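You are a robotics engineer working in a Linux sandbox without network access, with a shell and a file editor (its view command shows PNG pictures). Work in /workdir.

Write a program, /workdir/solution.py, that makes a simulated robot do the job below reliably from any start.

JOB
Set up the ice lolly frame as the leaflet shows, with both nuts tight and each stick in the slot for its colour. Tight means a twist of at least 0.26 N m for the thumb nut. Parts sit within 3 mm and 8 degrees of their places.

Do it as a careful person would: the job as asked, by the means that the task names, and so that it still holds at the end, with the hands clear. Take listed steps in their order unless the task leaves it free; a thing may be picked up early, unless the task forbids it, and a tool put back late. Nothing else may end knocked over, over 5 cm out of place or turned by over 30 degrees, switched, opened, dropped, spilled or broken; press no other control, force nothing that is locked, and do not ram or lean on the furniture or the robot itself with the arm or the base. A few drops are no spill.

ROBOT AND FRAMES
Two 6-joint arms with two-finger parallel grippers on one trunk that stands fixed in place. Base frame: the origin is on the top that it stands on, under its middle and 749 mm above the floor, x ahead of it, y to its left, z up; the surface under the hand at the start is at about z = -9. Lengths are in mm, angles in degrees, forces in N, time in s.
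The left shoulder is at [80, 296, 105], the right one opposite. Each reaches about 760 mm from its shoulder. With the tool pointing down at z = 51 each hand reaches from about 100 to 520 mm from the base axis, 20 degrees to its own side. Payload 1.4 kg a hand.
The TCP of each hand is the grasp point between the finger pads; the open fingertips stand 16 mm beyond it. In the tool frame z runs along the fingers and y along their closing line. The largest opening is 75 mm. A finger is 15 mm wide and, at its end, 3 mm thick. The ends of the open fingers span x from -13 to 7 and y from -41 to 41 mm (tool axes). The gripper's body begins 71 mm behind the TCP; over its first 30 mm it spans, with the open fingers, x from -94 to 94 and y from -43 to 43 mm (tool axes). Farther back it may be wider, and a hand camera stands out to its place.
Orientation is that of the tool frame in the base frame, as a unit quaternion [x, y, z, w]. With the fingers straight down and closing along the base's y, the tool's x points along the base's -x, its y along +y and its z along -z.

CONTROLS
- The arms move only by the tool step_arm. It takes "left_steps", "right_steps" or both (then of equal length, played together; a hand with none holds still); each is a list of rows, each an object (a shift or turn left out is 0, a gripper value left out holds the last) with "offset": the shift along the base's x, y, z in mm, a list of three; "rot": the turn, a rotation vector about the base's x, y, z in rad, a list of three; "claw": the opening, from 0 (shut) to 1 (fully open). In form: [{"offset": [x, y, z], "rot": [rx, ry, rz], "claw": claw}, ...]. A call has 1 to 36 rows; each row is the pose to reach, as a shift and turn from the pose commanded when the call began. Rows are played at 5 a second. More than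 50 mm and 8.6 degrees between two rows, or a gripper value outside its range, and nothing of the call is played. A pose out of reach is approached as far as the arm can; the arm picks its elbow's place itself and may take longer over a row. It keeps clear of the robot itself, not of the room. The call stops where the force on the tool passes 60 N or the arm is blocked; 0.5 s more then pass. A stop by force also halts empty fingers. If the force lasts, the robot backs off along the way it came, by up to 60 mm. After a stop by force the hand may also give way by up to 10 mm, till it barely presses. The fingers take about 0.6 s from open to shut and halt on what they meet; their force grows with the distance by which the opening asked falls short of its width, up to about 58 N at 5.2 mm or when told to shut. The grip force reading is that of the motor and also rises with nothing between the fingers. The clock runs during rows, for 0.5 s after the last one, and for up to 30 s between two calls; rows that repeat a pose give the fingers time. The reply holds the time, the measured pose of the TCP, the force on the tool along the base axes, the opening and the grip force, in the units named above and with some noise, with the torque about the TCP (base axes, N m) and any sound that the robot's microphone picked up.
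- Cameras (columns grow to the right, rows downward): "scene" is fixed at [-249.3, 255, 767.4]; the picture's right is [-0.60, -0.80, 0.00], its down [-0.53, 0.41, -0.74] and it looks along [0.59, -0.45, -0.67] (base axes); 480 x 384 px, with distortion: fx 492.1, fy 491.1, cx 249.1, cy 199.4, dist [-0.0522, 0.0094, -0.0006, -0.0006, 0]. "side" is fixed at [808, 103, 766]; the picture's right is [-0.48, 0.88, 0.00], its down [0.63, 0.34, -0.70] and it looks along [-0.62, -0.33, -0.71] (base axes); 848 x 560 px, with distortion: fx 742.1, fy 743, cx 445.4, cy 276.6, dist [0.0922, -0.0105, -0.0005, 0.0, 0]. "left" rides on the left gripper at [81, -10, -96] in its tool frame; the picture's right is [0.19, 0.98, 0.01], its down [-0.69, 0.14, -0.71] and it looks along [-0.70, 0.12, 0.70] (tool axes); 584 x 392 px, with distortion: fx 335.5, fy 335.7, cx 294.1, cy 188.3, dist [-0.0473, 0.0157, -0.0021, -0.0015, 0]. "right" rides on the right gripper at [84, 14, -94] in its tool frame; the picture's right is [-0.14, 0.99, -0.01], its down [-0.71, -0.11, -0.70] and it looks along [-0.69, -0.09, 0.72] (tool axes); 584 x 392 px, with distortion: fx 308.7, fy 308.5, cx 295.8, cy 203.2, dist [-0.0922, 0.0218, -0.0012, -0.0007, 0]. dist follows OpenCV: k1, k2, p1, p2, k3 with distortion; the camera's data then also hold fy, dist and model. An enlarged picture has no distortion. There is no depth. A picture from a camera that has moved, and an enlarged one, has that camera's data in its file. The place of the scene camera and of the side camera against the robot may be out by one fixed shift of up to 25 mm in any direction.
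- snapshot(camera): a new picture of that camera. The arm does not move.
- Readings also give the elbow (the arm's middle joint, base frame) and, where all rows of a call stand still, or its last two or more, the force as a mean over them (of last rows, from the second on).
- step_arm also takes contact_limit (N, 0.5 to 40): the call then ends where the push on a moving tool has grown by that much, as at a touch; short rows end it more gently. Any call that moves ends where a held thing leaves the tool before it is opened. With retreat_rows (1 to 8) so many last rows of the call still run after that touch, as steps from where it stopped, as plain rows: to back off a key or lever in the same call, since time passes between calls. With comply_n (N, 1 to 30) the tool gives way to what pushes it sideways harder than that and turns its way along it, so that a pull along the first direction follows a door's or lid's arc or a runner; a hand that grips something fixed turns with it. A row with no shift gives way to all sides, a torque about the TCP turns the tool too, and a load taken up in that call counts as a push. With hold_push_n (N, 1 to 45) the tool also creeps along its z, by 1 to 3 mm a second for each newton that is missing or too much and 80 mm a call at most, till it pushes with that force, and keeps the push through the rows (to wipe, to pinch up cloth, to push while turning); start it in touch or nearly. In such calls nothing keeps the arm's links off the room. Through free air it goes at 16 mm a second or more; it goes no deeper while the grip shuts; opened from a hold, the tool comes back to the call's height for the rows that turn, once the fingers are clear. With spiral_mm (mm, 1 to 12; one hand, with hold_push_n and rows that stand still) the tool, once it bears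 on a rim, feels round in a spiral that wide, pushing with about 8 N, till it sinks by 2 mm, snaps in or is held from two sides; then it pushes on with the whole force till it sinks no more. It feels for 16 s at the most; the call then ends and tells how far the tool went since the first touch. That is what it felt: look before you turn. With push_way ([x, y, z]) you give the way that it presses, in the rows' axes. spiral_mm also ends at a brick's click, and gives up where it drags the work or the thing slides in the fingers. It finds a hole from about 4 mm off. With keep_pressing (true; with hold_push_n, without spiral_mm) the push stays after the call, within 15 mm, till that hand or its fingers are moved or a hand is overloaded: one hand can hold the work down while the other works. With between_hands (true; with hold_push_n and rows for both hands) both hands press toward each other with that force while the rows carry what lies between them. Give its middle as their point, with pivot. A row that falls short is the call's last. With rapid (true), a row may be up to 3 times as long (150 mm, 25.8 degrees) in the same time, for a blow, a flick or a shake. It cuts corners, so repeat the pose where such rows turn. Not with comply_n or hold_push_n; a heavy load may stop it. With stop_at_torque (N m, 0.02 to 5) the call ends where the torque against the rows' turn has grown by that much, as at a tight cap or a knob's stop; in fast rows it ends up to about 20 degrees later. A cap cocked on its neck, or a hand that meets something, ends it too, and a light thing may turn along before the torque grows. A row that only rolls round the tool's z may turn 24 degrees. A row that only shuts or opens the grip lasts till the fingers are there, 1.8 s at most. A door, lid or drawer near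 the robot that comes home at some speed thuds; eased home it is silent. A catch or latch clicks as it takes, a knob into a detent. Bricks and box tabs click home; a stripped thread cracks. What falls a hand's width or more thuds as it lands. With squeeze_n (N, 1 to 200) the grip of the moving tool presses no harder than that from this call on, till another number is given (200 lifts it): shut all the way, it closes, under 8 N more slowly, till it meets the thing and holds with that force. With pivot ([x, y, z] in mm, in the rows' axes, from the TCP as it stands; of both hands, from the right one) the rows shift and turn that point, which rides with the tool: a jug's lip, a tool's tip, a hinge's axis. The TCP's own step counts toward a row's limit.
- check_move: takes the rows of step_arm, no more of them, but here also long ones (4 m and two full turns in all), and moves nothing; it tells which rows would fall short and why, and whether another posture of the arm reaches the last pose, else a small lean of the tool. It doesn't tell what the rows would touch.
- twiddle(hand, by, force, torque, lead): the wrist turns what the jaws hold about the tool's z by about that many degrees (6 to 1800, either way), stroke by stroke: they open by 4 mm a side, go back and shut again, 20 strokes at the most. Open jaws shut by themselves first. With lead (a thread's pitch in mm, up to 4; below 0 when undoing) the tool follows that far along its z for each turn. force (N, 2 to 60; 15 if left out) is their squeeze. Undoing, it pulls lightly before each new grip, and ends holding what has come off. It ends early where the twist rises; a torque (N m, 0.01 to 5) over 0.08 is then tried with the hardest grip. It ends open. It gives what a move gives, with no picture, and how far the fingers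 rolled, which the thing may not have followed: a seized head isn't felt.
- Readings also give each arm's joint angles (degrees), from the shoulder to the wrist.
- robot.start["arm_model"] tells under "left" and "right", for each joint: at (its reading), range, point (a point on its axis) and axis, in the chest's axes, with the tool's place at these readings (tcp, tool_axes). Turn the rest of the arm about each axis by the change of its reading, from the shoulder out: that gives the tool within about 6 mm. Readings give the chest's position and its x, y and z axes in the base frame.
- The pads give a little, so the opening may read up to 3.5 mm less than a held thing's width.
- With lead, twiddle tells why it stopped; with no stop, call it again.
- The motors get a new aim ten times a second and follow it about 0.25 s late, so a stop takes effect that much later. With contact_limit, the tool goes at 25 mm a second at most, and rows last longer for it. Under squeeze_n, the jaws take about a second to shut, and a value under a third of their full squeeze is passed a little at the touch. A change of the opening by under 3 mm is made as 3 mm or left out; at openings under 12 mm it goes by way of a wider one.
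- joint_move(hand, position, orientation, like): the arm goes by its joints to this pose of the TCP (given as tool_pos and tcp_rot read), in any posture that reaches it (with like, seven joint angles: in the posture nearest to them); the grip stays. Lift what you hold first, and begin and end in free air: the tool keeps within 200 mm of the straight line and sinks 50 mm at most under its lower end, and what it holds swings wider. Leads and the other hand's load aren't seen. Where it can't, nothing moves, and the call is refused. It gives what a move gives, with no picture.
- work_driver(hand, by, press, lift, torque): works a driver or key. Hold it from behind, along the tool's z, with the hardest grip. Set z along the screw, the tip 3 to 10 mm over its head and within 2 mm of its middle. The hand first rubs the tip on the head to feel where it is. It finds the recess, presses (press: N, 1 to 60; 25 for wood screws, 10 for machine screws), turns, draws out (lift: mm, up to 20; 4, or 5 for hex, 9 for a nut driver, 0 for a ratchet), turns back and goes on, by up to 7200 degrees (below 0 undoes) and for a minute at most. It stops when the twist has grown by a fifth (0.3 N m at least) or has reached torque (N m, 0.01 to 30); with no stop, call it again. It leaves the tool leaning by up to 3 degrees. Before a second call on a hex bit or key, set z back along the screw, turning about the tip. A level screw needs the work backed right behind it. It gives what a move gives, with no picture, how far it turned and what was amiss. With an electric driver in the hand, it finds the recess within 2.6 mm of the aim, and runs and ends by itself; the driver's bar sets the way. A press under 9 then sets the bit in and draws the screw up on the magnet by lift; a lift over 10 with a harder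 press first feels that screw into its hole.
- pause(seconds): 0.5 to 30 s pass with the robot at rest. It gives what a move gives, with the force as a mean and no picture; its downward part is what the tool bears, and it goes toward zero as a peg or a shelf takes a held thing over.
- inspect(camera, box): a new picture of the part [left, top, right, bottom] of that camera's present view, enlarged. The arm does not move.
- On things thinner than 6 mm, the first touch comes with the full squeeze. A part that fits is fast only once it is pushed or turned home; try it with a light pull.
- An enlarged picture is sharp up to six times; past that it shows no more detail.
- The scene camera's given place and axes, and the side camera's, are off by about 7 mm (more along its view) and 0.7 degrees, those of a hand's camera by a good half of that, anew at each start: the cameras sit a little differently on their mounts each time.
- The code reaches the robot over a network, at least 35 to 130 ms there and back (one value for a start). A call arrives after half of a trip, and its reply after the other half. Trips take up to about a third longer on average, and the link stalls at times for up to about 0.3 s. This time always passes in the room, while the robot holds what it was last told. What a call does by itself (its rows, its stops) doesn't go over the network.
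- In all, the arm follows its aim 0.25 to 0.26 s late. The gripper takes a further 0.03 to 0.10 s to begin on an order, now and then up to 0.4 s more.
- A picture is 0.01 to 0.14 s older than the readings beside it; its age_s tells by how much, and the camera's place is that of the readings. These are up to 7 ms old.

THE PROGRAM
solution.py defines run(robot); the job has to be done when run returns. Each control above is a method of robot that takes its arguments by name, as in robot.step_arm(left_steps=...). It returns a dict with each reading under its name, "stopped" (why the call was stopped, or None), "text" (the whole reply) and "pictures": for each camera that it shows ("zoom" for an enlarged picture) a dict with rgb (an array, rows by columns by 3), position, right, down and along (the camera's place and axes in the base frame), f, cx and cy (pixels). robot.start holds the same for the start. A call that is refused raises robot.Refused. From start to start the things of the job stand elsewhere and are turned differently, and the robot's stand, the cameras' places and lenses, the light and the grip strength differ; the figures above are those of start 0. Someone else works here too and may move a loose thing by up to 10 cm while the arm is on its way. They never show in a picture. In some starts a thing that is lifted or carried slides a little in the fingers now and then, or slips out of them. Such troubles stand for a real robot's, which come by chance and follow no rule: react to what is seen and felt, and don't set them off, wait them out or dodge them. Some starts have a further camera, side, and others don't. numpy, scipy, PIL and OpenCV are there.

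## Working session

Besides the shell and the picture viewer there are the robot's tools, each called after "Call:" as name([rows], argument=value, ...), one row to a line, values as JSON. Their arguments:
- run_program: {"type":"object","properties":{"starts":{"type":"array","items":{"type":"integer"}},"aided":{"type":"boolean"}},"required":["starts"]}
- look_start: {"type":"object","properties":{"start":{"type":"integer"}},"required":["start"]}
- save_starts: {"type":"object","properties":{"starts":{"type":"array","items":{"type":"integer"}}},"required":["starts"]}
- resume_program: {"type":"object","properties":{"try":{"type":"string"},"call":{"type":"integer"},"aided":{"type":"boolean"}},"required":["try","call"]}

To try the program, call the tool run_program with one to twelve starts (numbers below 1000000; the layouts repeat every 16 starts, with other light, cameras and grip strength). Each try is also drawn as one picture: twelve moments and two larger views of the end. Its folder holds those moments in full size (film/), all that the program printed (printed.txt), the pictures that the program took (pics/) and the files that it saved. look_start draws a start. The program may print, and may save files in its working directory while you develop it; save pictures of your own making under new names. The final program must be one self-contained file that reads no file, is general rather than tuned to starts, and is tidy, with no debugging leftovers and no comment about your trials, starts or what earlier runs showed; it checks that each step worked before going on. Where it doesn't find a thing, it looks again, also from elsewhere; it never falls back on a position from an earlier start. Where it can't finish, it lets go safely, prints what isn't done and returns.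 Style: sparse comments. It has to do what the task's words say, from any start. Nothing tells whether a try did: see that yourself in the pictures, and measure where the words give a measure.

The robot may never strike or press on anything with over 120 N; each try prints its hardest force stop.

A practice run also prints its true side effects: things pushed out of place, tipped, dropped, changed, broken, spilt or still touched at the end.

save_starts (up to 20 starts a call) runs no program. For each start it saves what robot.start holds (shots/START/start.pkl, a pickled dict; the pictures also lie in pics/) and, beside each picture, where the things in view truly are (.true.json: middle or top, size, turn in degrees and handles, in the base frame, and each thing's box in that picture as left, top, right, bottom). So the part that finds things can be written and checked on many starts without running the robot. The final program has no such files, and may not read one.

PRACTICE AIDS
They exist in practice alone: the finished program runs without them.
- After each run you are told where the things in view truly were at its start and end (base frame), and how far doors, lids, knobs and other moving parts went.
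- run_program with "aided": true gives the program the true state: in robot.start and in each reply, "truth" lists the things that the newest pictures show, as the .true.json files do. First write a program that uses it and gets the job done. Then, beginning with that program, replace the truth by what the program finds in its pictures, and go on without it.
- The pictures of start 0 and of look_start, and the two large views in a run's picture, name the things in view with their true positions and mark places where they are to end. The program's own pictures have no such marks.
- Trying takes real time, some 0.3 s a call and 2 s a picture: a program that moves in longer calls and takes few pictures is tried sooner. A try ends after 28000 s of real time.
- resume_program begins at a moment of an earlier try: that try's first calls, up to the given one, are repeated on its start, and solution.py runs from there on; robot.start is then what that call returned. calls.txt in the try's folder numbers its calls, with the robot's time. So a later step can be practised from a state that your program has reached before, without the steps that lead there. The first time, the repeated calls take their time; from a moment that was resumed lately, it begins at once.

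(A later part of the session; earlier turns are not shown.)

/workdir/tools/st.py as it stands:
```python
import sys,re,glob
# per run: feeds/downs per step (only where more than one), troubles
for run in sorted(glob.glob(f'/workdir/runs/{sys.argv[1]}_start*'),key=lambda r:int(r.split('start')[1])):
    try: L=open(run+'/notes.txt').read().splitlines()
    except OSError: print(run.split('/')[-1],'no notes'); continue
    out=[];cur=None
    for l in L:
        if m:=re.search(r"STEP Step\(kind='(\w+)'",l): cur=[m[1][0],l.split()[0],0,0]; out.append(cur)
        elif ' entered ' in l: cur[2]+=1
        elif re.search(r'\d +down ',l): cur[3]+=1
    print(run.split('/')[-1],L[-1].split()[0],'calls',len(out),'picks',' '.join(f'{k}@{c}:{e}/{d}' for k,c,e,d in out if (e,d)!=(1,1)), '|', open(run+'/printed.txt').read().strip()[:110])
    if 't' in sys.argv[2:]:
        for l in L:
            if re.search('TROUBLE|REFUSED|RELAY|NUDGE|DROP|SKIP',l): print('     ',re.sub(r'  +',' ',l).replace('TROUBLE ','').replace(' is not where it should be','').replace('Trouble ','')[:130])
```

```bash
cd /workdir && wc -l src/* && python3 tools/st.py 038 t
```

```text
   286 src/a_geom.py
   199 src/b_arm.py
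   407 src/c_vision.py
   137 src/d_motion.py
   289 src/e_survey.py
   452 src/f_hand.py
   225 src/g_job.py
  1995 total
038_start103 728 calls 16 picks c@225:1/4 s@669:3/1 | The frame is set up.
038_start127 693 calls 16 picks  | The frame is set up.
038_start135 721 calls 16 picks m@192:1/2 c@221:2/2 | The frame is set up.
038_start136 799 calls 17 picks r@50:0/0 n@285:1/2 | The frame is set up.
      64 Lost the rack
      65 Lost the rack
038_start137 711 calls 16 picks c@215:9/2 | The frame is set up.
038_start138 769 calls 16 picks c@268:1/2 s@700:4/1 | The frame is set up.
      56 the leaflet could not be read
038_start139 756 calls 17 picks r@46:1/2 c@210:3/2 n@275:0/0 | The frame is set up.
      277 Lost the nut
038_start140 696 calls 16 picks r@67:1/2 | The frame is set up.
038_start141 691 calls 16 picks r@48:1/2 n@242:2/1 n@275:1/2 | The frame is set up.
038_start143 710 calls 16 picks c@213:1/2 | The frame is set up.
```

```bash
cd /workdir && cat src/g_job.py
```

```text
# ---------------------------------------------------------------- the job

# A part, its seat on the stand, and the height at which it enters that seat.
Step = namedtuple("Step", "kind colour x z entry")
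Turn = namedtuple("Turn", "side torque ease")
# Torques in N m as read, with the wrist's own friction. The nut that gets down first tips the cover over the outer
# mould, so it is eased again and the two are tightened by turns.
TURNS = [Turn("right", 0.19, 135), Turn("left", 0.4, 0), Turn("right", 0.52, 0), Turn("left", 0.52, 0)]
ATTEMPTS = 8
# Merits of a way to take a part, below which it is worth sliding it or laying it down elsewhere first.
HANDY, AWKWARD = 0.2, 0.05


def steps(colours):
    return [Step("rack", None, 0, RACK_Z, POST_TOP),
            *[Step("mould", None, x, MOULD_Z, RACK_Z + 10) for x in PLACES[::-1]],
            Step("cover", None, 0, COVER_Z, POST_TOP),
            *[Step("nut", None, x, NUT_Z, POST_TOP) for x in (-POST_X, POST_X)],
            *TURNS,
            *[Step("stick", colour, x, STICK_Z, COVER_TOP) for colour, x in zip(colours, PLACES)]]


class Job:
    def __init__(self, robot):
        self.world, self.arms = World(), [Arm(robot, side) for side in ("left", "right")]
        self.mover = Mover(self.world, self.arms)
        self.survey, self.handler = Survey(self.world, self.mover), Handler(self.world, self.mover)
        self.arm, self.bench, self.missing, self.todo = self.arms[0], None, None, steps([None] * 6)
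        DEBUG.update(world=self.world, arms=self.arms, mover=self.mover, job=self)  #D

    def prepare(self):
        if restore():  #D
            return  #D
        for arm in self.arms:
            self.mover.draw_back(arm)
        for tries_left in (2, 1, 0):
            try:
                self.arm = self.survey.explore()
                report()  #D
                self.bench = self.world.all("rack")[0].pose
                self.todo = steps(self.survey.read_leaflet(self.arm))
                return
            except Trouble:
                note("TROUBLE", sys.exc_info()[1])  #D
                if not tries_left:
                    raise
                self.survey.forget()

    def use(self, arm):
        self.mover.make_way(arm)
        self.arm = arm
        if not arm.calibrated:
            self.survey.calibrate(arm)

    def favour(self, arm):
        return 1 if arm is self.arm else 0.15

    def seat(self, step):
        return frame(np.multiply((step.x, 0, step.z), self.world.scale))

    def benches(self, thing):
        """Free poses in which a part can be laid where the rack lay at first."""
        rests = self.world.rests(thing.kind)
        ways = [rests[0]] if thing.kind != "stick" else []
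        if thing.kind in ("mould", "stick"):
            ways += list(spin(np.arange(0, 360, 45)) @ rests[thing.kind == "mould"])
        poses = np.array([self.bench @ frame((x, 0, 0)) @ way for x in (0, -110, 110) for way in ways])
        return poses[self.mover.gaps(carry(poses, self.mover.skin(thing)), 0, [thing]) > 5]

    def fetch(self, step, target, rise):
        """Takes up the handiest loose part for a step, by way of the table if no single grasp will do."""
        handler = self.handler
        loose = [t for t in self.world.all(step.kind) if not t.base and t.colour == step.colour]
        for tries_left in (2, 1, 0):
            options = []
            for thing, arm in product(loose, self.arms):
                merit, *way = handler.plan(arm, thing, thing.pose, target, rise)
                options.append((merit * self.favour(arm) * (1.2 - norm(thing.pose[:3, 3] - arm.points[0]) / 1500), arm, thing, *way))
            note("STEP", step, [round(float(o[0]), 2) for o in options])  #D
            merit, arm, thing, grasp, placing = max(options, key=first)
            if tries_left and merit < HANDY and step.kind in PLATES and self.drag(thing, target, rise, 1.5 * merit):
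                continue
            if not (tries_left and merit < AWKWARD and any(self.relay(t, target, rise, 2 * merit) for t in loose)):
                break
        if not merit:
            raise Hopeless(f"the {thing} cannot be taken up where it lies")
        self.use(arm)
        if step.kind in PLATES:
            handler.sight_posts(arm, up(rise) @ placing)
        handler.pick(arm, thing, grasp)

    def drag(self, thing, target, rise, least):
        """Slides a plate to where it is handier, if there is such a place."""
        handler = self.handler
        for arm in sorted(self.arms, key=self.favour, reverse=True):
            merit, *way = max((handler.plan_drag(arm, thing, *pinch, target, rise) for pinch in handler.pinches(thing)), key=first)
            if merit * self.favour(arm) > least:
                note("NUDGE", merit, untwist(inv(thing.pose) @ way[2]), way[0][:3, 3], way[1])  #D
                self.use(arm)
                handler.drag(arm, thing, *way)
                return True
        return False

    def relay(self, thing, target, rise, least):
        """Lays a part down where it is handier, if there is a way."""
        handler, options = self.handler, [(least, None, None, None)]
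        benches = [(0.01 + max(handler.plan(arm, thing, pose, target, rise)[0] * self.favour(arm) for arm in self.arms), pose)
                   for pose in self.benches(thing)]
        for (onward, pose), arm in product(sorted(benches, key=first, reverse=True), self.arms):
            if min(onward, self.favour(arm)) > max(options, key=first)[0]:
                merit, grasp, _ = handler.plan(arm, thing, thing.pose, pose, 45)
                options.append((min(onward, self.favour(arm)) * min(2 * merit, 1), arm, grasp, pose))
        merit, arm, grasp, pose = max(options, key=first)
        if arm:
            note("RELAY", merit, untwist(pose))  #D
            self.use(arm)
            handler.pick(arm, thing, grasp)
            handler.set_down(arm, [pose])
        return bool(arm)

    def install(self, step):
        handler, stand = self.handler, self.world.all("stand")[0]
        seat, entry = self.seat(step), (step.entry - step.z) * self.world.scale
        if not self.arm.held:
            self.fetch(step, stand.pose @ seat, entry + 10)
        arm, thing = self.arm, self.arm.held
        seat = handler.present(arm, seat, entry)
        handler.insert(arm, seat, entry)
        if step.kind == "nut":
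            handler.start_thread(arm)
        handler.let_go(arm, stand)
        for skew in (5, 6, 7, 8):
            if not self.survey.is_seated([arm.look(self.world.corners(thing))], thing, seat):
                raise Lost(thing)
            if abs(untwist(inv(seat) @ thing.seat)[5]) < skew:
                return
            handler.drag(arm, thing, inv(arm.gripped), handler.opening(thing), stand.pose @ seat)
        raise Hopeless(f"the {thing} stays askew in its seat")

    def is_filled(self, step):
        stand = self.world.all("stand")[0]
        return any(t.base is stand and abs((t.seat - self.seat(step))[0, 3]) < 15 for t in self.world.all(step.kind))

    def turn(self, step):
        nut = (min if step.side == "left" else max)(self.world.all("nut"), key=lambda t: t.seat[0, 3])
        self.use(max(self.arms, key=lambda arm: self.handler.stroke(arm, nut)[0] ** 2 * self.favour(arm)))
        self.handler.screw(self.arm, nut, step.torque, step.ease)
        if step is TURNS[-1]:
            self.survey.measure_stand(self.arm)

    def withdraw(self):
        arm = self.arm
        if not arm.held and arm.squeezing:
            arm.jaws(arm.width + 13)
        lowest = self.mover.headroom(arm, arm.q, self.mover.balls(arm, arm.width))[0]
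        height = arm.pose[2, 3] + np.clip(170 - lowest, 1, 75 if arm.held else 45)
        self.handler.lift(arm, height - arm.pose[2, 3])
        if (rest := height - arm.pose[2, 3]) > 10:
            arm.run(arm.sweep(arm.aim, arm.aim - (0, rest / 6, 0, 0, 0, 0), 8))

    def put_back(self, arm):
        source, benches = arm.held.source, self.benches(arm.held)
        self.handler.set_down(arm, [source, *benches] if lean(source) < 3 else [*benches, source])

    def recover(self, step, attempt):
        """Backs away and finds out how things stand."""
        arm, stand = self.arm, self.world.all("stand")[0]
        self.withdraw()
        if arm.held and (self.missing is arm.held or attempt % GRIPS[arm.held.kind].rounds == 0):
            self.missing = arm.held
            self.put_back(arm)
        handled, thing = arm.gripped is not None, self.missing
        if handled or thing is stand:
            self.survey.measure_stand(arm)
        if thing and thing is not stand and not (handled and self.survey.find_in_seat(arm, thing, self.seat(step))):
            self.survey.find_again(arm, thing)
        self.missing = None

    def do(self, step):
        checkpoint()  #D
        self.arm.gripped = None
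        for attempt in range(ATTEMPTS):
            try:
                if attempt:
                    self.recover(step, attempt)
                if step in TURNS:
                    self.turn(step)
                elif not self.is_filled(step):
                    self.install(step)
                return
            except Trouble as trouble:
                note("TROUBLE", type(trouble).__name__, trouble)  #D
                if isinstance(trouble, Lost):
                    self.missing = trouble.thing
                if isinstance(trouble, Hopeless) or attempt == ATTEMPTS - 1:
                    raise

    def leave(self):
        """Lays down what is held and takes the hands clear."""
        for arm in self.arms:
            try:
                if arm is self.arm and self.todo and arm.calibrated:
                    self.withdraw()
                if arm.held:
                    self.put_back(arm)
                self.mover.park(arm)
            except Trouble as trouble:
                print(f"The {arm.side} arm is not parked: {trouble}.")


def run(robot):
    job = Job(robot)
    try:
        job.prepare()
        while job.todo:
            job.do(job.todo[0])
            job.todo.pop(0)
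        print("The frame is set up.")
    except (Trouble, robot.Refused) as trouble:
        note(traceback.format_exc())  #D
        left = Counter("tightening of the nuts" if step in TURNS else step.kind for step in job.todo if step not in TURNS[:-1])
        print(f"Stopped: {trouble}. Not done: {', '.join(f'{name} ({count})' for name, count in left.items())}.")
    job.leave()
```

```bash
cd /workdir && cat src/f_hand.py
```

```text
# ---------------------------------------------------------------- handling

DOWN = frame(turn=(0, 180, 0))
TIPS = [(-6, 0, 16), (7, 0, 16)]
# The least torque reading of a tight nut, in N m: 0.26 and the wrist's own friction.
LEAST_TORQUE = 0.36
# Width between the pads, turn of the closing line from the part's y, level that the fingertips stay above, squeeze,
# turns that leave the part the same, tilts of the hand about the closing line, play at the mouth of its seat,
# rounds of trying that seat before the part is gripped anew.
Grip = namedtuple("Grip", "width turn level force turns tilts play rounds")
LEANS = (0, 10, 20, 30, 40, 52, 64, 84, -10, -20, -30, -40, -52, -64, -84)
GRIPS = {
    "rack": Grip(48, 0, -0.3, 200, TWO_WAYS, (0, 10, 20, -10, -20), (0.7, 0.7), 2),
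    "cover": Grip(48, 0, -0.3, 200, TWO_WAYS, (0, 10, 20, -10, -20), (0.7, 0.7), 2),
    "mould": Grip(33, 0, 64, 30, ANY_WAY, LEANS, (2, 2), 3),
    "nut": Grip(27, 0, 1.5, 30, ANY_WAY, (0, 10, 20, 30, -10, -20), (0.7, 0.7), 3),
    "stick": Grip(14, 90, 68, 25, TWO_WAYS, LEANS, (1, 3.2), 4),
}
# The wall between a plate's long edge and its holes, and by how much the fingers can be open wider than that.
WALLS = {"rack": (8.5, 12), "cover": (20.5, 3.4)}


def spans(marks):
    """For each of the turns all round, how far the hand can go on clockwise."""
    return 10 * np.cumprod([np.roll(marks > 0, k) for k in range(23)], 0)[1:].sum(0)


def spiral(n):
    return spin(137 * n - 47)[:2, 0] * n ** 0.5


def directness(a, b):
    """For each pair of tool poses, how little the hand has to turn between them."""
    return (3 + 2 * a[..., :3, 1] @ b[..., :3, 1].T) / 5


class Handler:
    """Picks parts up and sets them down, looking at each stage."""

    def __init__(self, world, mover):
        self.world, self.mover = world, mover
        self.failed, self.misses = [], 0

    def grasps(self, kind, tilt):
        """The tool's poses in the part's frame."""
        grip = GRIPS[kind]
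        tool = spin(grip.turn) @ DOWN @ frame(turn=(0, -tilt, 0)) @ up(-3 if kind == "stick" and tilt < 45 else -10)
        return spin(grip.turns) @ up(grip.level * self.world.scale + 1.4 - carry(tool, TIPS)[:, 2].min()) @ tool

    def opening(self, thing):
        return GRIPS[thing.kind].width * self.world.scale + 13

    def above_table(self, thing, tools):
        """The tool poses, raised a little where a fingertip would touch the table."""
        tips = [corner for side in (-1, 1) for corner in finger_corners(self.opening(thing), side, FINGER[:1])]
        return up(np.clip(1.1 - carry(tools, tips)[..., 2].min(-1), 0, 5 if thing.kind in PLATES else 9)) @ tools

    def rate(self, arm, thing, tools, rise, opening=None):
        """How well the arm can come down to each tool pose from that far above; 0 if it cannot."""
        balls, marks = hand_balls(opening or self.opening(thing), arm.mount[:3, 3]), np.zeros(len(tools))
        able = np.flatnonzero((carry(tools, balls[:, :3])[..., 2] - balls[:, 3]).min(1) > 0.4)
        if len(able):
            q, room = arm.solve(up(np.array([0, 0.25, 1]) * rise)[:, None] @ tools[able])
            marks[able] = 1 - np.exp(-room.min(0) / 5 * (room.min(0) > 0.5))
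        if marks.any():
            q = q[:, marks[able] > 0].reshape(-1, 6)
            gap = np.minimum(self.mover.clearance(arm, q, balls, [thing]), self.mover.headroom(arm, q, balls)[1])
            marks[marks > 0] *= 1 - np.exp(-(gap.reshape(3, -1).min(0) - 0.5).clip(0) / 5)
        for failed in self.failed:
            marks *= 1 - 0.95 * np.exp(-((untwist(inv(failed) @ tools) / 25) ** 2).sum(1))
        return marks

    def plan(self, arm, thing, source, target, rise):
        """The best way of taking a thing from one pose to another: its merit, the grasp, and the tool's last pose."""
        options, ways = [], [(tilt, self.grasps(thing.kind, tilt)) for tilt in GRIPS[thing.kind].tilts]
        if thing.kind == "mould" and lean(target) > 45:
            ways += [(tilt, spin(ANY_WAY) @ up(z) @ frame(turn=(0, side + tilt, 0)) @ up(-9))
                     for z, side, tilt in product((12, 32), (-90, 90), (0, -25, 25, -50, 50))]
        for tilt, grasps in ways:
            tools = self.above_table(thing, source @ grasps)
            picks = self.rate(arm, thing, tools, 45)
            places = self.rate(arm, thing, target @ grasps, rise) if picks.any() else picks
            merits = np.outer(picks, places) * directness(tools, target @ grasps)
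            merits *= 1 - abs(tilt) / (40 if thing.kind in PLATES else 130)
            pick, place = np.unravel_index(merits.argmax(), merits.shape)
            options.append((merits.max(), inv(source) @ tools[pick], target @ grasps[place]))
        return max(options, key=first)

    def pinches(self, thing):
        """Grasps by which a plate can be slid, with their opening: those across it, and those on the wall beside a hole."""
        scale, (wall, play) = self.world.scale, WALLS[thing.kind]
        across = [frame((x * scale, 0, 0)) @ self.grasps(thing.kind, tilt) for x in range(-140, 141, 35) for tilt in range(-45, 31, 15)]
        corner_first = spin(TWO_WAYS) @ DOWN @ frame(turn=(0, -30, 0)) @ frame((-3, 0, -13.7))
        beside = [frame(np.multiply((x, side * (24 - wall / 2), 10), scale)) @ corner_first for x in PLACES for side in (-1, 1)]
        return [(inv(thing.pose) @ self.above_table(thing, thing.pose @ np.vstack(across)), self.opening(thing)),
                (np.vstack(beside), wall * scale + play)]

    def plan_drag(self, arm, thing, grasps, opening, target, rise):
        """The best way of sliding a plate to a handier pose: its merit, the grasp with its opening, and that pose."""
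        marks = self.rate(arm, thing, thing.pose @ grasps, 45, opening) * grasps[:, 2, 2] ** 2 * (1 - abs(grasps[:, 0, 3]) / 400)
        best = np.argsort(-marks)[:16]
        options = [(0, None, opening, None)]
        for x, y, yaw in product((0, -50, 50), (-60, -35, -20, -10, 0, 10, 20, 35, 60), (0, -10, 10)) if marks.any() else ():
            poses = thing.pose @ twist(np.linspace(0, 1, 9)[:, None] * (x, y, 0, 0, 0, yaw))
            gaps = self.mover.gaps(carry(poses, self.mover.skin(thing)), 0, [thing])
            if gaps.min() > min(gaps[0] - 0.3, 6):
                onward = np.minimum(*(self.rate(arm, thing, poses[i] @ grasps[best], 40, opening) for i in (4, 8)))
                merits = marks[best] * onward ** 0.5
                if merits.max() > max(options, key=first)[0]:
                    merit = merits.max() * self.plan(arm, thing, poses[-1], target, rise)[0] * (1 - norm((x, y, 5 * yaw)) / 300)
                    options.append((merit, grasps[best[merits.argmax()]], opening, poses[-1]))
        return max(options, key=first)

    def go(self, arm, tool, width=None):
        q, room = arm.solve(tool)
        if room < 0:
            raise Trouble(f"the {arm.side} arm does not reach")
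        self.mover.travel(arm, q, width)

    def go_near(self, arm, tool, shifts, width=None):
        """Goes to a tool pose, drawn back toward the camera's side by the first of the shifts that is within reach."""
        tools = frame(np.outer(shifts, tool[:3, 0] * (1, 1, 0))) @ tool
        self.go(arm, tools[(arm.solve(tools)[1] > 0.4).argmax()], width)

    def lift(self, arm, height):
        """Raises the hand by that much, or as far as it goes."""
        start = arm.true_chain(arm.aim)[0]
        poses = between(start, up(height) @ start, 7)
        if (able := arm.solve(poses, np.tile(arm.aim, (len(poses), 1)))[1] > 0).any():
            arm.follow(poses[able])

    def sight(self, arm, thing):
        """Takes one more look at a loose part and corrects its place."""
        before, views = thing.pose, [arm.look(self.world.corners(thing))]
        if self.world.level(thing):
            spread = on_table(2.5, 1 if thing.kind in PLATES else 0.01 + 3 * norm(thing.pose[:2, 2]), 0.6)
            quality = self.world.fit(views, thing, spread, frame(self.world.middle(thing)))
        elif thing.kind == "stick" and lean(thing.pose) < 10:
            thing.pose = frame(before[:3, 3], (0, 0, heading(before[:3, 0])))
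            if len(self.world.outline(views[0], thing)) < 40:
                return
            quality = self.world.fit(views, thing, (1.5, 1.5, 0.6, 0.5, 0.5, 2), thing.pose @ up(60))
        else:
            quality = self.world.fit(views, thing, (2.5, 2.5, 1, 1, 1, 3), frame(self.world.middle(thing)))
        note("   sight", thing, quality, untwist(inv(before) @ thing.pose))  #D
        if quality < SEEN or self.world.out_of_step(views[0], thing):
            truth(thing)  #D
            thing.pose = before
            raise Lost(thing)

    def check_hold(self, arm):
        """Measures how the held part lies in the hand: as it was gripped, or else as it has swivelled or slid."""
        thing, before, fits = arm.held, arm.held.seat, []
        pivot = frame((arm.pose @ up(10))[:3, 3], (0, 0, heading(arm.pose[:3, 1]) - 90))
        corners = self.world.corners(thing)
        view = arm.look(np.vstack([corners - 5, corners + 5]))
        # A stick's swivel hardly shows unless its tip is in view.
        blind = thing.kind == "stick" and (norm(self.world.outline(view, thing)[:, :3] - thing.pose[:3, 3], axis=1) < 4).sum() < 6
        cases = [(arm.gripped, 0, (1.2, 0.6, 0.4, 0.7, 3 if thing.kind in PLATES else 0.15, 0.7)),
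                 (arm.gripped, 0.03 + 0.06 * blind, (1.2, 0.6, 0.4, 0.7, 4, 0.7)),
                 (before, 0.05 + 0.06 * blind, (0.4, 0.6, 6, 1.5, 12, 2))]
        for thing.seat, handicap, spread in cases:
            fits.append((self.world.fit([view], thing, spread, pivot) - handicap, thing.seat, handicap))
        quality, thing.seat, slid = max(fits, key=first)
        note("   hold", thing, arm.width, np.array([f[0] for f in fits]), untwist(inv(pivot) @ thing.pose @ inv(arm.pose @ arm.gripped) @ pivot), "SLID" * bool(slid))  #D
        if quality < GLIMPSED:
            thing.seat = before
            raise Lost(thing)
        if slid:
            arm.gripped = thing.seat

    def grip(self, arm, thing, grasp, opening):
        note("pick", thing, arm.side, untwist(thing.pose), "tilt", lean(grasp @ DOWN))  #D
        tool = thing.pose @ grasp
        self.failed.append(tool)
        above = self.world.corners(thing)[:, 2].max() + 3 - carry(tool, TIPS)[:, 2].min()
        self.go(arm, up(max(above + 10, 45 + 30 * min(tool[2, 0], 0))) @ tool, opening)
        for height in (above, 0):
            self.sight(arm, thing)
            tool = up(height) @ self.above_table(thing, thing.pose @ grasp)
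            arm.approach(tool)
        self.sight(arm, thing)
        tool, before = self.above_table(thing, thing.pose @ grasp), tool
        if norm((tool - before)[:3, 3]) > 3:
            raise Trouble(f"the {thing} has shifted")
        arm.settle(tool, TIPS, 0.8, 4, 1.3 if thing.kind in PLATES else 0.4)
        if norm((tool - arm.pose)[:3, 3]) > 3:
            raise Trouble(f"the hand does not get to the {thing}")
        arm.jaws(0, GRIPS[thing.kind].force)
        note("   shut", arm.width, untwist(inv(thing.pose @ grasp) @ arm.pose), feel(arm))  #D
        if arm.width < 0.5 * (opening - 13):
            raise Lost(thing)
        self.failed.pop()
        self.misses = 0
        arm.held, arm.held_width, thing.source = thing, arm.width, thing.pose
        thing.rest_on(arm)
        arm.gripped = thing.seat = frame((0, -carry(thing.seat, grasp[None, :3, 3])[0, 1], 0)) @ thing.seat

    def pick(self, arm, thing, grasp):
        self.grip(arm, thing, grasp, self.opening(thing))
        self.lift(arm, 45)
        self.check_hold(arm)

    def drag(self, arm, thing, grasp, opening, pose):
        base = thing.base
        self.grip(arm, thing, grasp, opening)
        arm.glide(up(0.7) @ pose @ inv(thing.seat), 4, contact_limit=1.5 * TOUCH)
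        note("   dragged", untwist(inv(pose) @ thing.pose), feel(arm))  #D
        self.let_go(arm, base, opening)
        self.world.level(thing)

    def sight_stand(self, views, seat, yaw=0.02, alone=False):
        stand = self.world.all("stand")[0]
        self.world.level(stand)
        before = stand.pose
        quality = self.world.fit(views, stand, (2, 2, 0.4, 0.02, 0.02, yaw), stand.pose @ seat, alone)
        note("   stand", quality, untwist(inv(before @ seat) @ stand.pose @ seat), stand.sd)  #D
        if quality < GLIMPSED:
            stand.pose = before
            if quality:
                raise Lost(stand)

    def sight_posts(self, arm, hover):
        """Looks at both posts from where the hand is going to hold a plate over them."""
        stand, views = self.world.all("stand")[0], []
        near = np.sign(hover[:3, 0] @ stand.pose[:3, 0])
        for shifts, x in (((110, 95, 125, 80, 0), near * POST_X), ((0,), -near * POST_X)):
            self.go_near(arm, hover, shifts, 62)
            views.append(arm.look(carry(self.world.placing(stand), block(20, 34, 45, POST_TOP, x=x).corners)))
        self.sight_stand(views, up(POST_TOP), 0.3, alone=True)

    def present(self, arm, seat, entry):
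        """Brings the held part over its seat, which it enters that far above; returns the seat as it is to be turned."""
        thing, stand = arm.held, self.world.all("stand")[0]
        seats = seat @ spin(GRIPS[thing.kind].turns)
        tools = stand.pose @ seats @ inv(thing.seat)
        marks = self.rate(arm, thing, tools, entry + 10) * directness(arm.pose, tools)
        if thing.kind == "nut":
            marks *= np.minimum(spans(marks) + 10, 150) ** 2
        if not marks.any():
            raise Trouble(f"the {thing} cannot be set in as it is held")
        seat, hover = seats[marks.argmax()], up(entry + 10) @ tools[marks.argmax()]
        self.go_near(arm, hover, (60 * hover[2, 0] + 10, 10, 0) if thing.kind == "stick" else (0,))
        self.check_hold(arm)
        if thing.kind not in PLATES:
            self.sight_stand([arm.look(carry(stand.pose @ seat, block(35, 35, entry - 15, entry + 15).corners))], seat)
            arm.glide(stand.pose @ seat @ up(entry + 10) @ inv(thing.seat))
        return seat

    def ends(self, thing):
        return np.outer((-1, 1), (POST_X * self.world.scale * (thing.kind in PLATES), 0, 0))

    def enter(self, arm, mouth):
        """Feeds the held part a little way past the pose where it enters; tells whether it went."""
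        thing, ends = arm.held, self.ends(arm.held)
        full = 12 if thing.kind in ("mould", "stick") else 6

        def feed(pose, depth):
            arm.glide(pose @ up(-depth) @ inv(thing.seat), 1.5, contact_limit=TOUCH)
            self.check_hold(arm)
            note("   entered", carry(inv(mouth) @ thing.pose, ends).ravel(), feel(arm))  #D
            return carry(inv(mouth) @ thing.pose, ends)[:, 2] < 0.5 - 0.6 * depth

        arm.glide(mouth @ up(10 if thing.kind == "stick" else 5) @ inv(thing.seat), 4)
        self.check_hold(arm)
        arm.glide(mouth @ up(2) @ inv(thing.seat), 2)
        arm.settle(mouth @ up(2) @ inv(thing.seat), carry(thing.seat, ends), 0.8 * min(GRIPS[thing.kind].play), 5)
        inside = feed(mouth, full)
        if inside.sum() == 1:
            # One post is in: swing the plate about it until the other hole drops over its post.
            end = ends[inside][0]
            hinge = mouth @ frame(carry(inv(mouth) @ thing.pose, [end])[0] * (1, 1, 0))
            for attempt in range(8):
                along, across = spiral(attempt) * (0.55, 0.8)
                swung = hinge @ spin(np.degrees(across / norm(2 * end))) @ frame((along, 0, 0) - end)
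                raised = swung @ frame((0, 0, -1.5), (0, 1.4 * np.sign(end[0]), 0)) @ inv(thing.seat)
                arm.glide(raised, 1)
                arm.settle(raised, carry(thing.seat, [-end]), 0.6, 3)
                if feed(swung, 3).all() and feed(swung, full).all():
                    return True
        return inside.all()

    def lower(self, arm, seat):
        """Lets the entered part down to its seat, wriggling it past what it catches on; tells whether it got there."""
        thing, stand = arm.held, self.world.all("stand")[0]
        if thing.kind in PLATES:
            stand.pose = stand.pose @ seat @ twist(untwist(inv(stand.pose @ seat) @ thing.pose) * (0.5, 0.5, 0, 0, 0, 0.5)) @ inv(seat)
        home = stand.pose @ seat
        for attempt in range(6):
            arm.glide(home @ up(-0.5) @ inv(thing.seat), 4, contact_limit=TOUCH + attempt)
            note("   down", untwist(inv(home) @ thing.pose), feel(arm))  #D
            if (inv(home) @ thing.pose)[2, 3] < min(1.5 + attempt, 3):
                return True
            self.check_hold(arm)
            caught, phase = carry(inv(home) @ thing.pose, self.ends(thing))[:, 2].max(), np.linspace(0, 1, 18)
            rounds = frame(spin(720 * phase + 137 * attempt)[:, :3, 0] * (1 + attempt / 4)) @ spin(0.1 * attempt * np.sin(9 * phase))
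            poses = home @ up(np.maximum(caught + 0.5 - 3.5 * phase, 0)) @ rounds @ inv(thing.seat)
            arm.follow(np.vstack([between(arm.pose, poses[0], 8), poses[1:]]), contact_limit=2 * TOUCH)
        return False

    def insert(self, arm, seat, entry):
        """Tries the seat where it was seen, then in a spiral around that."""
        thing, stand = arm.held, self.world.all("stand")[0]
        for attempt in range(6):
            self.misses += attempt > 0
            guess = seat @ frame((*spiral(attempt and self.misses) * GRIPS[thing.kind].play, 0))
            note("  attempt", attempt)  #D
            if self.enter(arm, stand.pose @ guess @ up(entry)) and self.lower(arm, seat if thing.kind == "stick" else guess):
                return
            if thing.kind in PLATES and lean(DOWN @ thing.seat) > 7:
                break
        raise Trouble(f"the {thing} does not go in")

    def let_go(self, arm, base, opening=None):
        thing = arm.release(base)
        arm.jaws(opening or self.opening(thing))
        self.lift(arm, 40)

    def set_down(self, arm, poses):
        """Lays the held part down in the first of the poses that the hand can well reach and get down to."""
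        thing = arm.held
        tools = np.vstack([pose @ spin(GRIPS[thing.kind].turns) for pose in poses]) @ inv(thing.seat)
        marks = self.rate(arm, thing, tools, 45) * directness(arm.pose, tools)
        for tries_left in (2, 1, 0):
            tool = tools[(marks > 0.6 * marks.max()).argmax()]
            self.go(arm, up(45) @ tool)
            with suppress(Blocked):
                arm.approach(up(-0.5) @ tool)
            note("   set down", untwist(thing.pose), feel(arm))  #D
            marks *= norm((tools - tool)[:, :3, 3], axis=1) > 30
            if (short := (arm.pose - tool)[2, 3]) < 12 or not (tries_left and marks.any()):
                break
            self.lift(arm, max(45 - short, 1))
        self.let_go(arm, None)

    def wind(self, arm, centre, angle, **options):
        """Turns the hand clockwise about a post, following its thread; tells whether the torque stopped it."""
        angles = np.linspace(0, angle, int(abs(angle) / 8) + 2)[1:]
        helix = frame(centre) @ up(-angles / 360 * PITCH * self.world.scale) @ spin(-angles) @ frame(-centre)
        return arm.follow(helix @ arm.true_chain(arm.aim)[0], **options)

    def start_thread(self, arm):
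        nut = arm.held
        centre = nut.pose[:3, 3]
        marks = self.rate(arm, nut, frame(centre) @ spin(ANY_WAY) @ frame(-centre) @ arm.pose, 5)
        self.wind(arm, centre, min(spans(marks)[0], 130), stop_at_torque=0.3)

    def stroke(self, arm, nut):
        """The longest clockwise stroke on a nut: its merit, its angle, and its first grasp in the room's axes."""
        options = []
        for tilt in GRIPS["nut"].tilts:
            grasps = up(3) @ self.grasps("nut", tilt)
            angles = spans(self.rate(arm, nut, frame(nut.pose[:3, 3]) @ grasps, 4))
            options.append((angles.max() * (1 - abs(tilt) / 130), angles.max(), grasps[angles.argmax()]))
        return max(options, key=first)

    def stand_yaw(self, arm, nut):
        """How far the stand is seen to be turned about a nut. The loaded arm bends, so its place is not taken over."""
        stand, before = nut.base, nut.base.pose
        self.world.fit([arm.look()], stand, on_table(2, 3, 2), frame(nut.pose[:3, 3]))
        seen, stand.pose = stand.pose, before
        return untwist(inv(before) @ seen)[5]

    def tighten(self, arm, nut, torque, push, room):
        """Turns on in small steps, bearing down so that the stand stays. Returns the torque reached and what gave way."""
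        arm.jaws(0)
        stand, axis, start = nut.base, frame(nut.pose[:3, 3]), arm.true_chain(arm.aim)[0]
        readings, means, yaws, depth, gave = [0], [0], [], 0, None
        for angle in np.arange(-3 * (push // 10), room, 3).clip(0):
            depth = np.clip(depth + np.clip((push - arm.force) / 4, -3, 4), 0, 18)
            arm.follow(np.array([axis @ up(-depth) @ spin(-angle) @ inv(axis) @ start] * 2))
            readings.append(arm.torque)
            means.append(max(np.mean(readings[-2:]), arm.torque / 1.25))
            if angle and torque > LEAST_TORQUE:
                yaws.append(self.stand_yaw(arm, nut))
            note("   tighten", angle, depth, feel(arm), yaws[-1] if yaws else 0., (start - arm.pose)[2, 3])  #D
            if yaws and yaws[-1] < yaws[0] - 1.5:
                stand.pose, gave = axis @ spin(yaws[-1] - yaws[0]) @ inv(axis) @ stand.pose, stand
            elif (start - arm.pose)[2, 3] > 2 + push / 8 or len(means) - np.argmax(means) > 12:
                gave = arm
            if gave or means[-1] > torque or angle > 10 and max(readings[-2:]) < 0.14:
                break
        arm.run(np.linspace(arm.aim, arm.q, 4)[1:])
        note("   reached", max(means), "stand" if gave is stand else gave and "pads")  #D
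        return max(means), gave

    def back_off(self, arm, nut, angle, turned, span):
        """Undoes the gripped nut by an angle, from where the hand stands in its stroke."""
        centre = nut.pose[:3, 3]
        while angle > 0:
            part = min(angle, span)
            if part > turned:
                arm.jaws(self.opening(nut))
                self.wind(arm, centre, part - turned)
                arm.jaws(0)
            self.wind(arm, centre, -part)
            angle, turned = angle - part, 0

    def screw(self, arm, nut, torque, ease):
        """Runs a nut down with a light grip, stroke by stroke, till it takes the torque; then eases it by an angle."""
        _, span, grasp = self.stroke(arm, nut)
        if span < 50:
            raise Trouble("the nut cannot be turned where it stands")

        def turned():
            return (20 - heading((arm.pose @ inv(grasp))[:3, 0])) % 360 - 20

        grasps = spin(-np.arange(0, span, 10)) @ grasp
        best = self.rate(arm, nut, frame(nut.pose[:3, 3]) @ grasps, 25).argmax()
        self.go(arm, frame(nut.pose[:3, 3] + (0, 0, 25)) @ grasps[best], self.opening(nut))
        self.sight_nut(arm, nut, 3)
        arm.approach(frame(nut.pose[:3, 3]) @ grasps[best])
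        stiff, enough, push = False, min(torque, LEAST_TORQUE + 0.08), 20 if torque > LEAST_TORQUE else 3
        for _ in range(3200 // (span - 15)):
            self.wind(arm, nut.pose[:3, 3], -turned())
            self.sight_nut(arm, nut, 1.5)
            centre, gap = nut.pose[:3, 3], nut.seat[2, 3] - COVER_TOP * self.world.scale
            arm.glide(frame(centre) @ grasp)
            arm.jaws(0, 20)
            if arm.width < 0.8 * GRIPS["nut"].width:
                raise Lost(nut.base)
            stiff = (stiff and gap < 1) or self.wind(arm, centre, span - 15, stop_at_torque=0.18) or arm.torque > 0.17
            note("   stroke", turned(), gap, stiff, arm.width, feel(arm))  #D
            reached, gave = self.tighten(arm, nut, torque, push, span - turned()) if stiff else (0, None)
            tight = reached > (enough if gave else torque)
            if gave:
                enough = max(enough - 0.02, min(torque, LEAST_TORQUE))
                push = np.clip(push + (9 if gave is nut.base else -8), 3, 38)
            jammed, stiff = tight and gap > 3.5, stiff and turned() > span - 10
            nut.pose = nut.pose @ up(-turned() / 360 * PITCH)
            if tight:
                self.back_off(arm, nut, 200 if jammed else ease, turned(), span)
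            arm.jaws(self.opening(nut))
            if tight and not jammed:
                self.wind(arm, centre, 10 * best - turned())
                return self.lift(arm, 30)
        raise Trouble("the nut does not get tight")

    def sight_nut(self, arm, nut, spread):
        """Corrects a nut's height on its post, and the stand's place by it."""
        stand, before = nut.base, nut.pose
        quality = self.world.fit([arm.look(self.world.corners(nut))], nut, on_table(spread, 0.01, 0.7))
        shift = frame((nut.pose - before)[:3, 3] * (1, 1, 0))
        note("   nut", quality, (nut.pose - before)[:3, 3])  #D
        truth(self.world.all("cover")[0])  #D
        if quality < SEEN:
            nut.pose = before
            raise Lost(stand)
        nut.pose = inv(shift) @ nut.pose
        stand.pose = shift @ stand.pose
```

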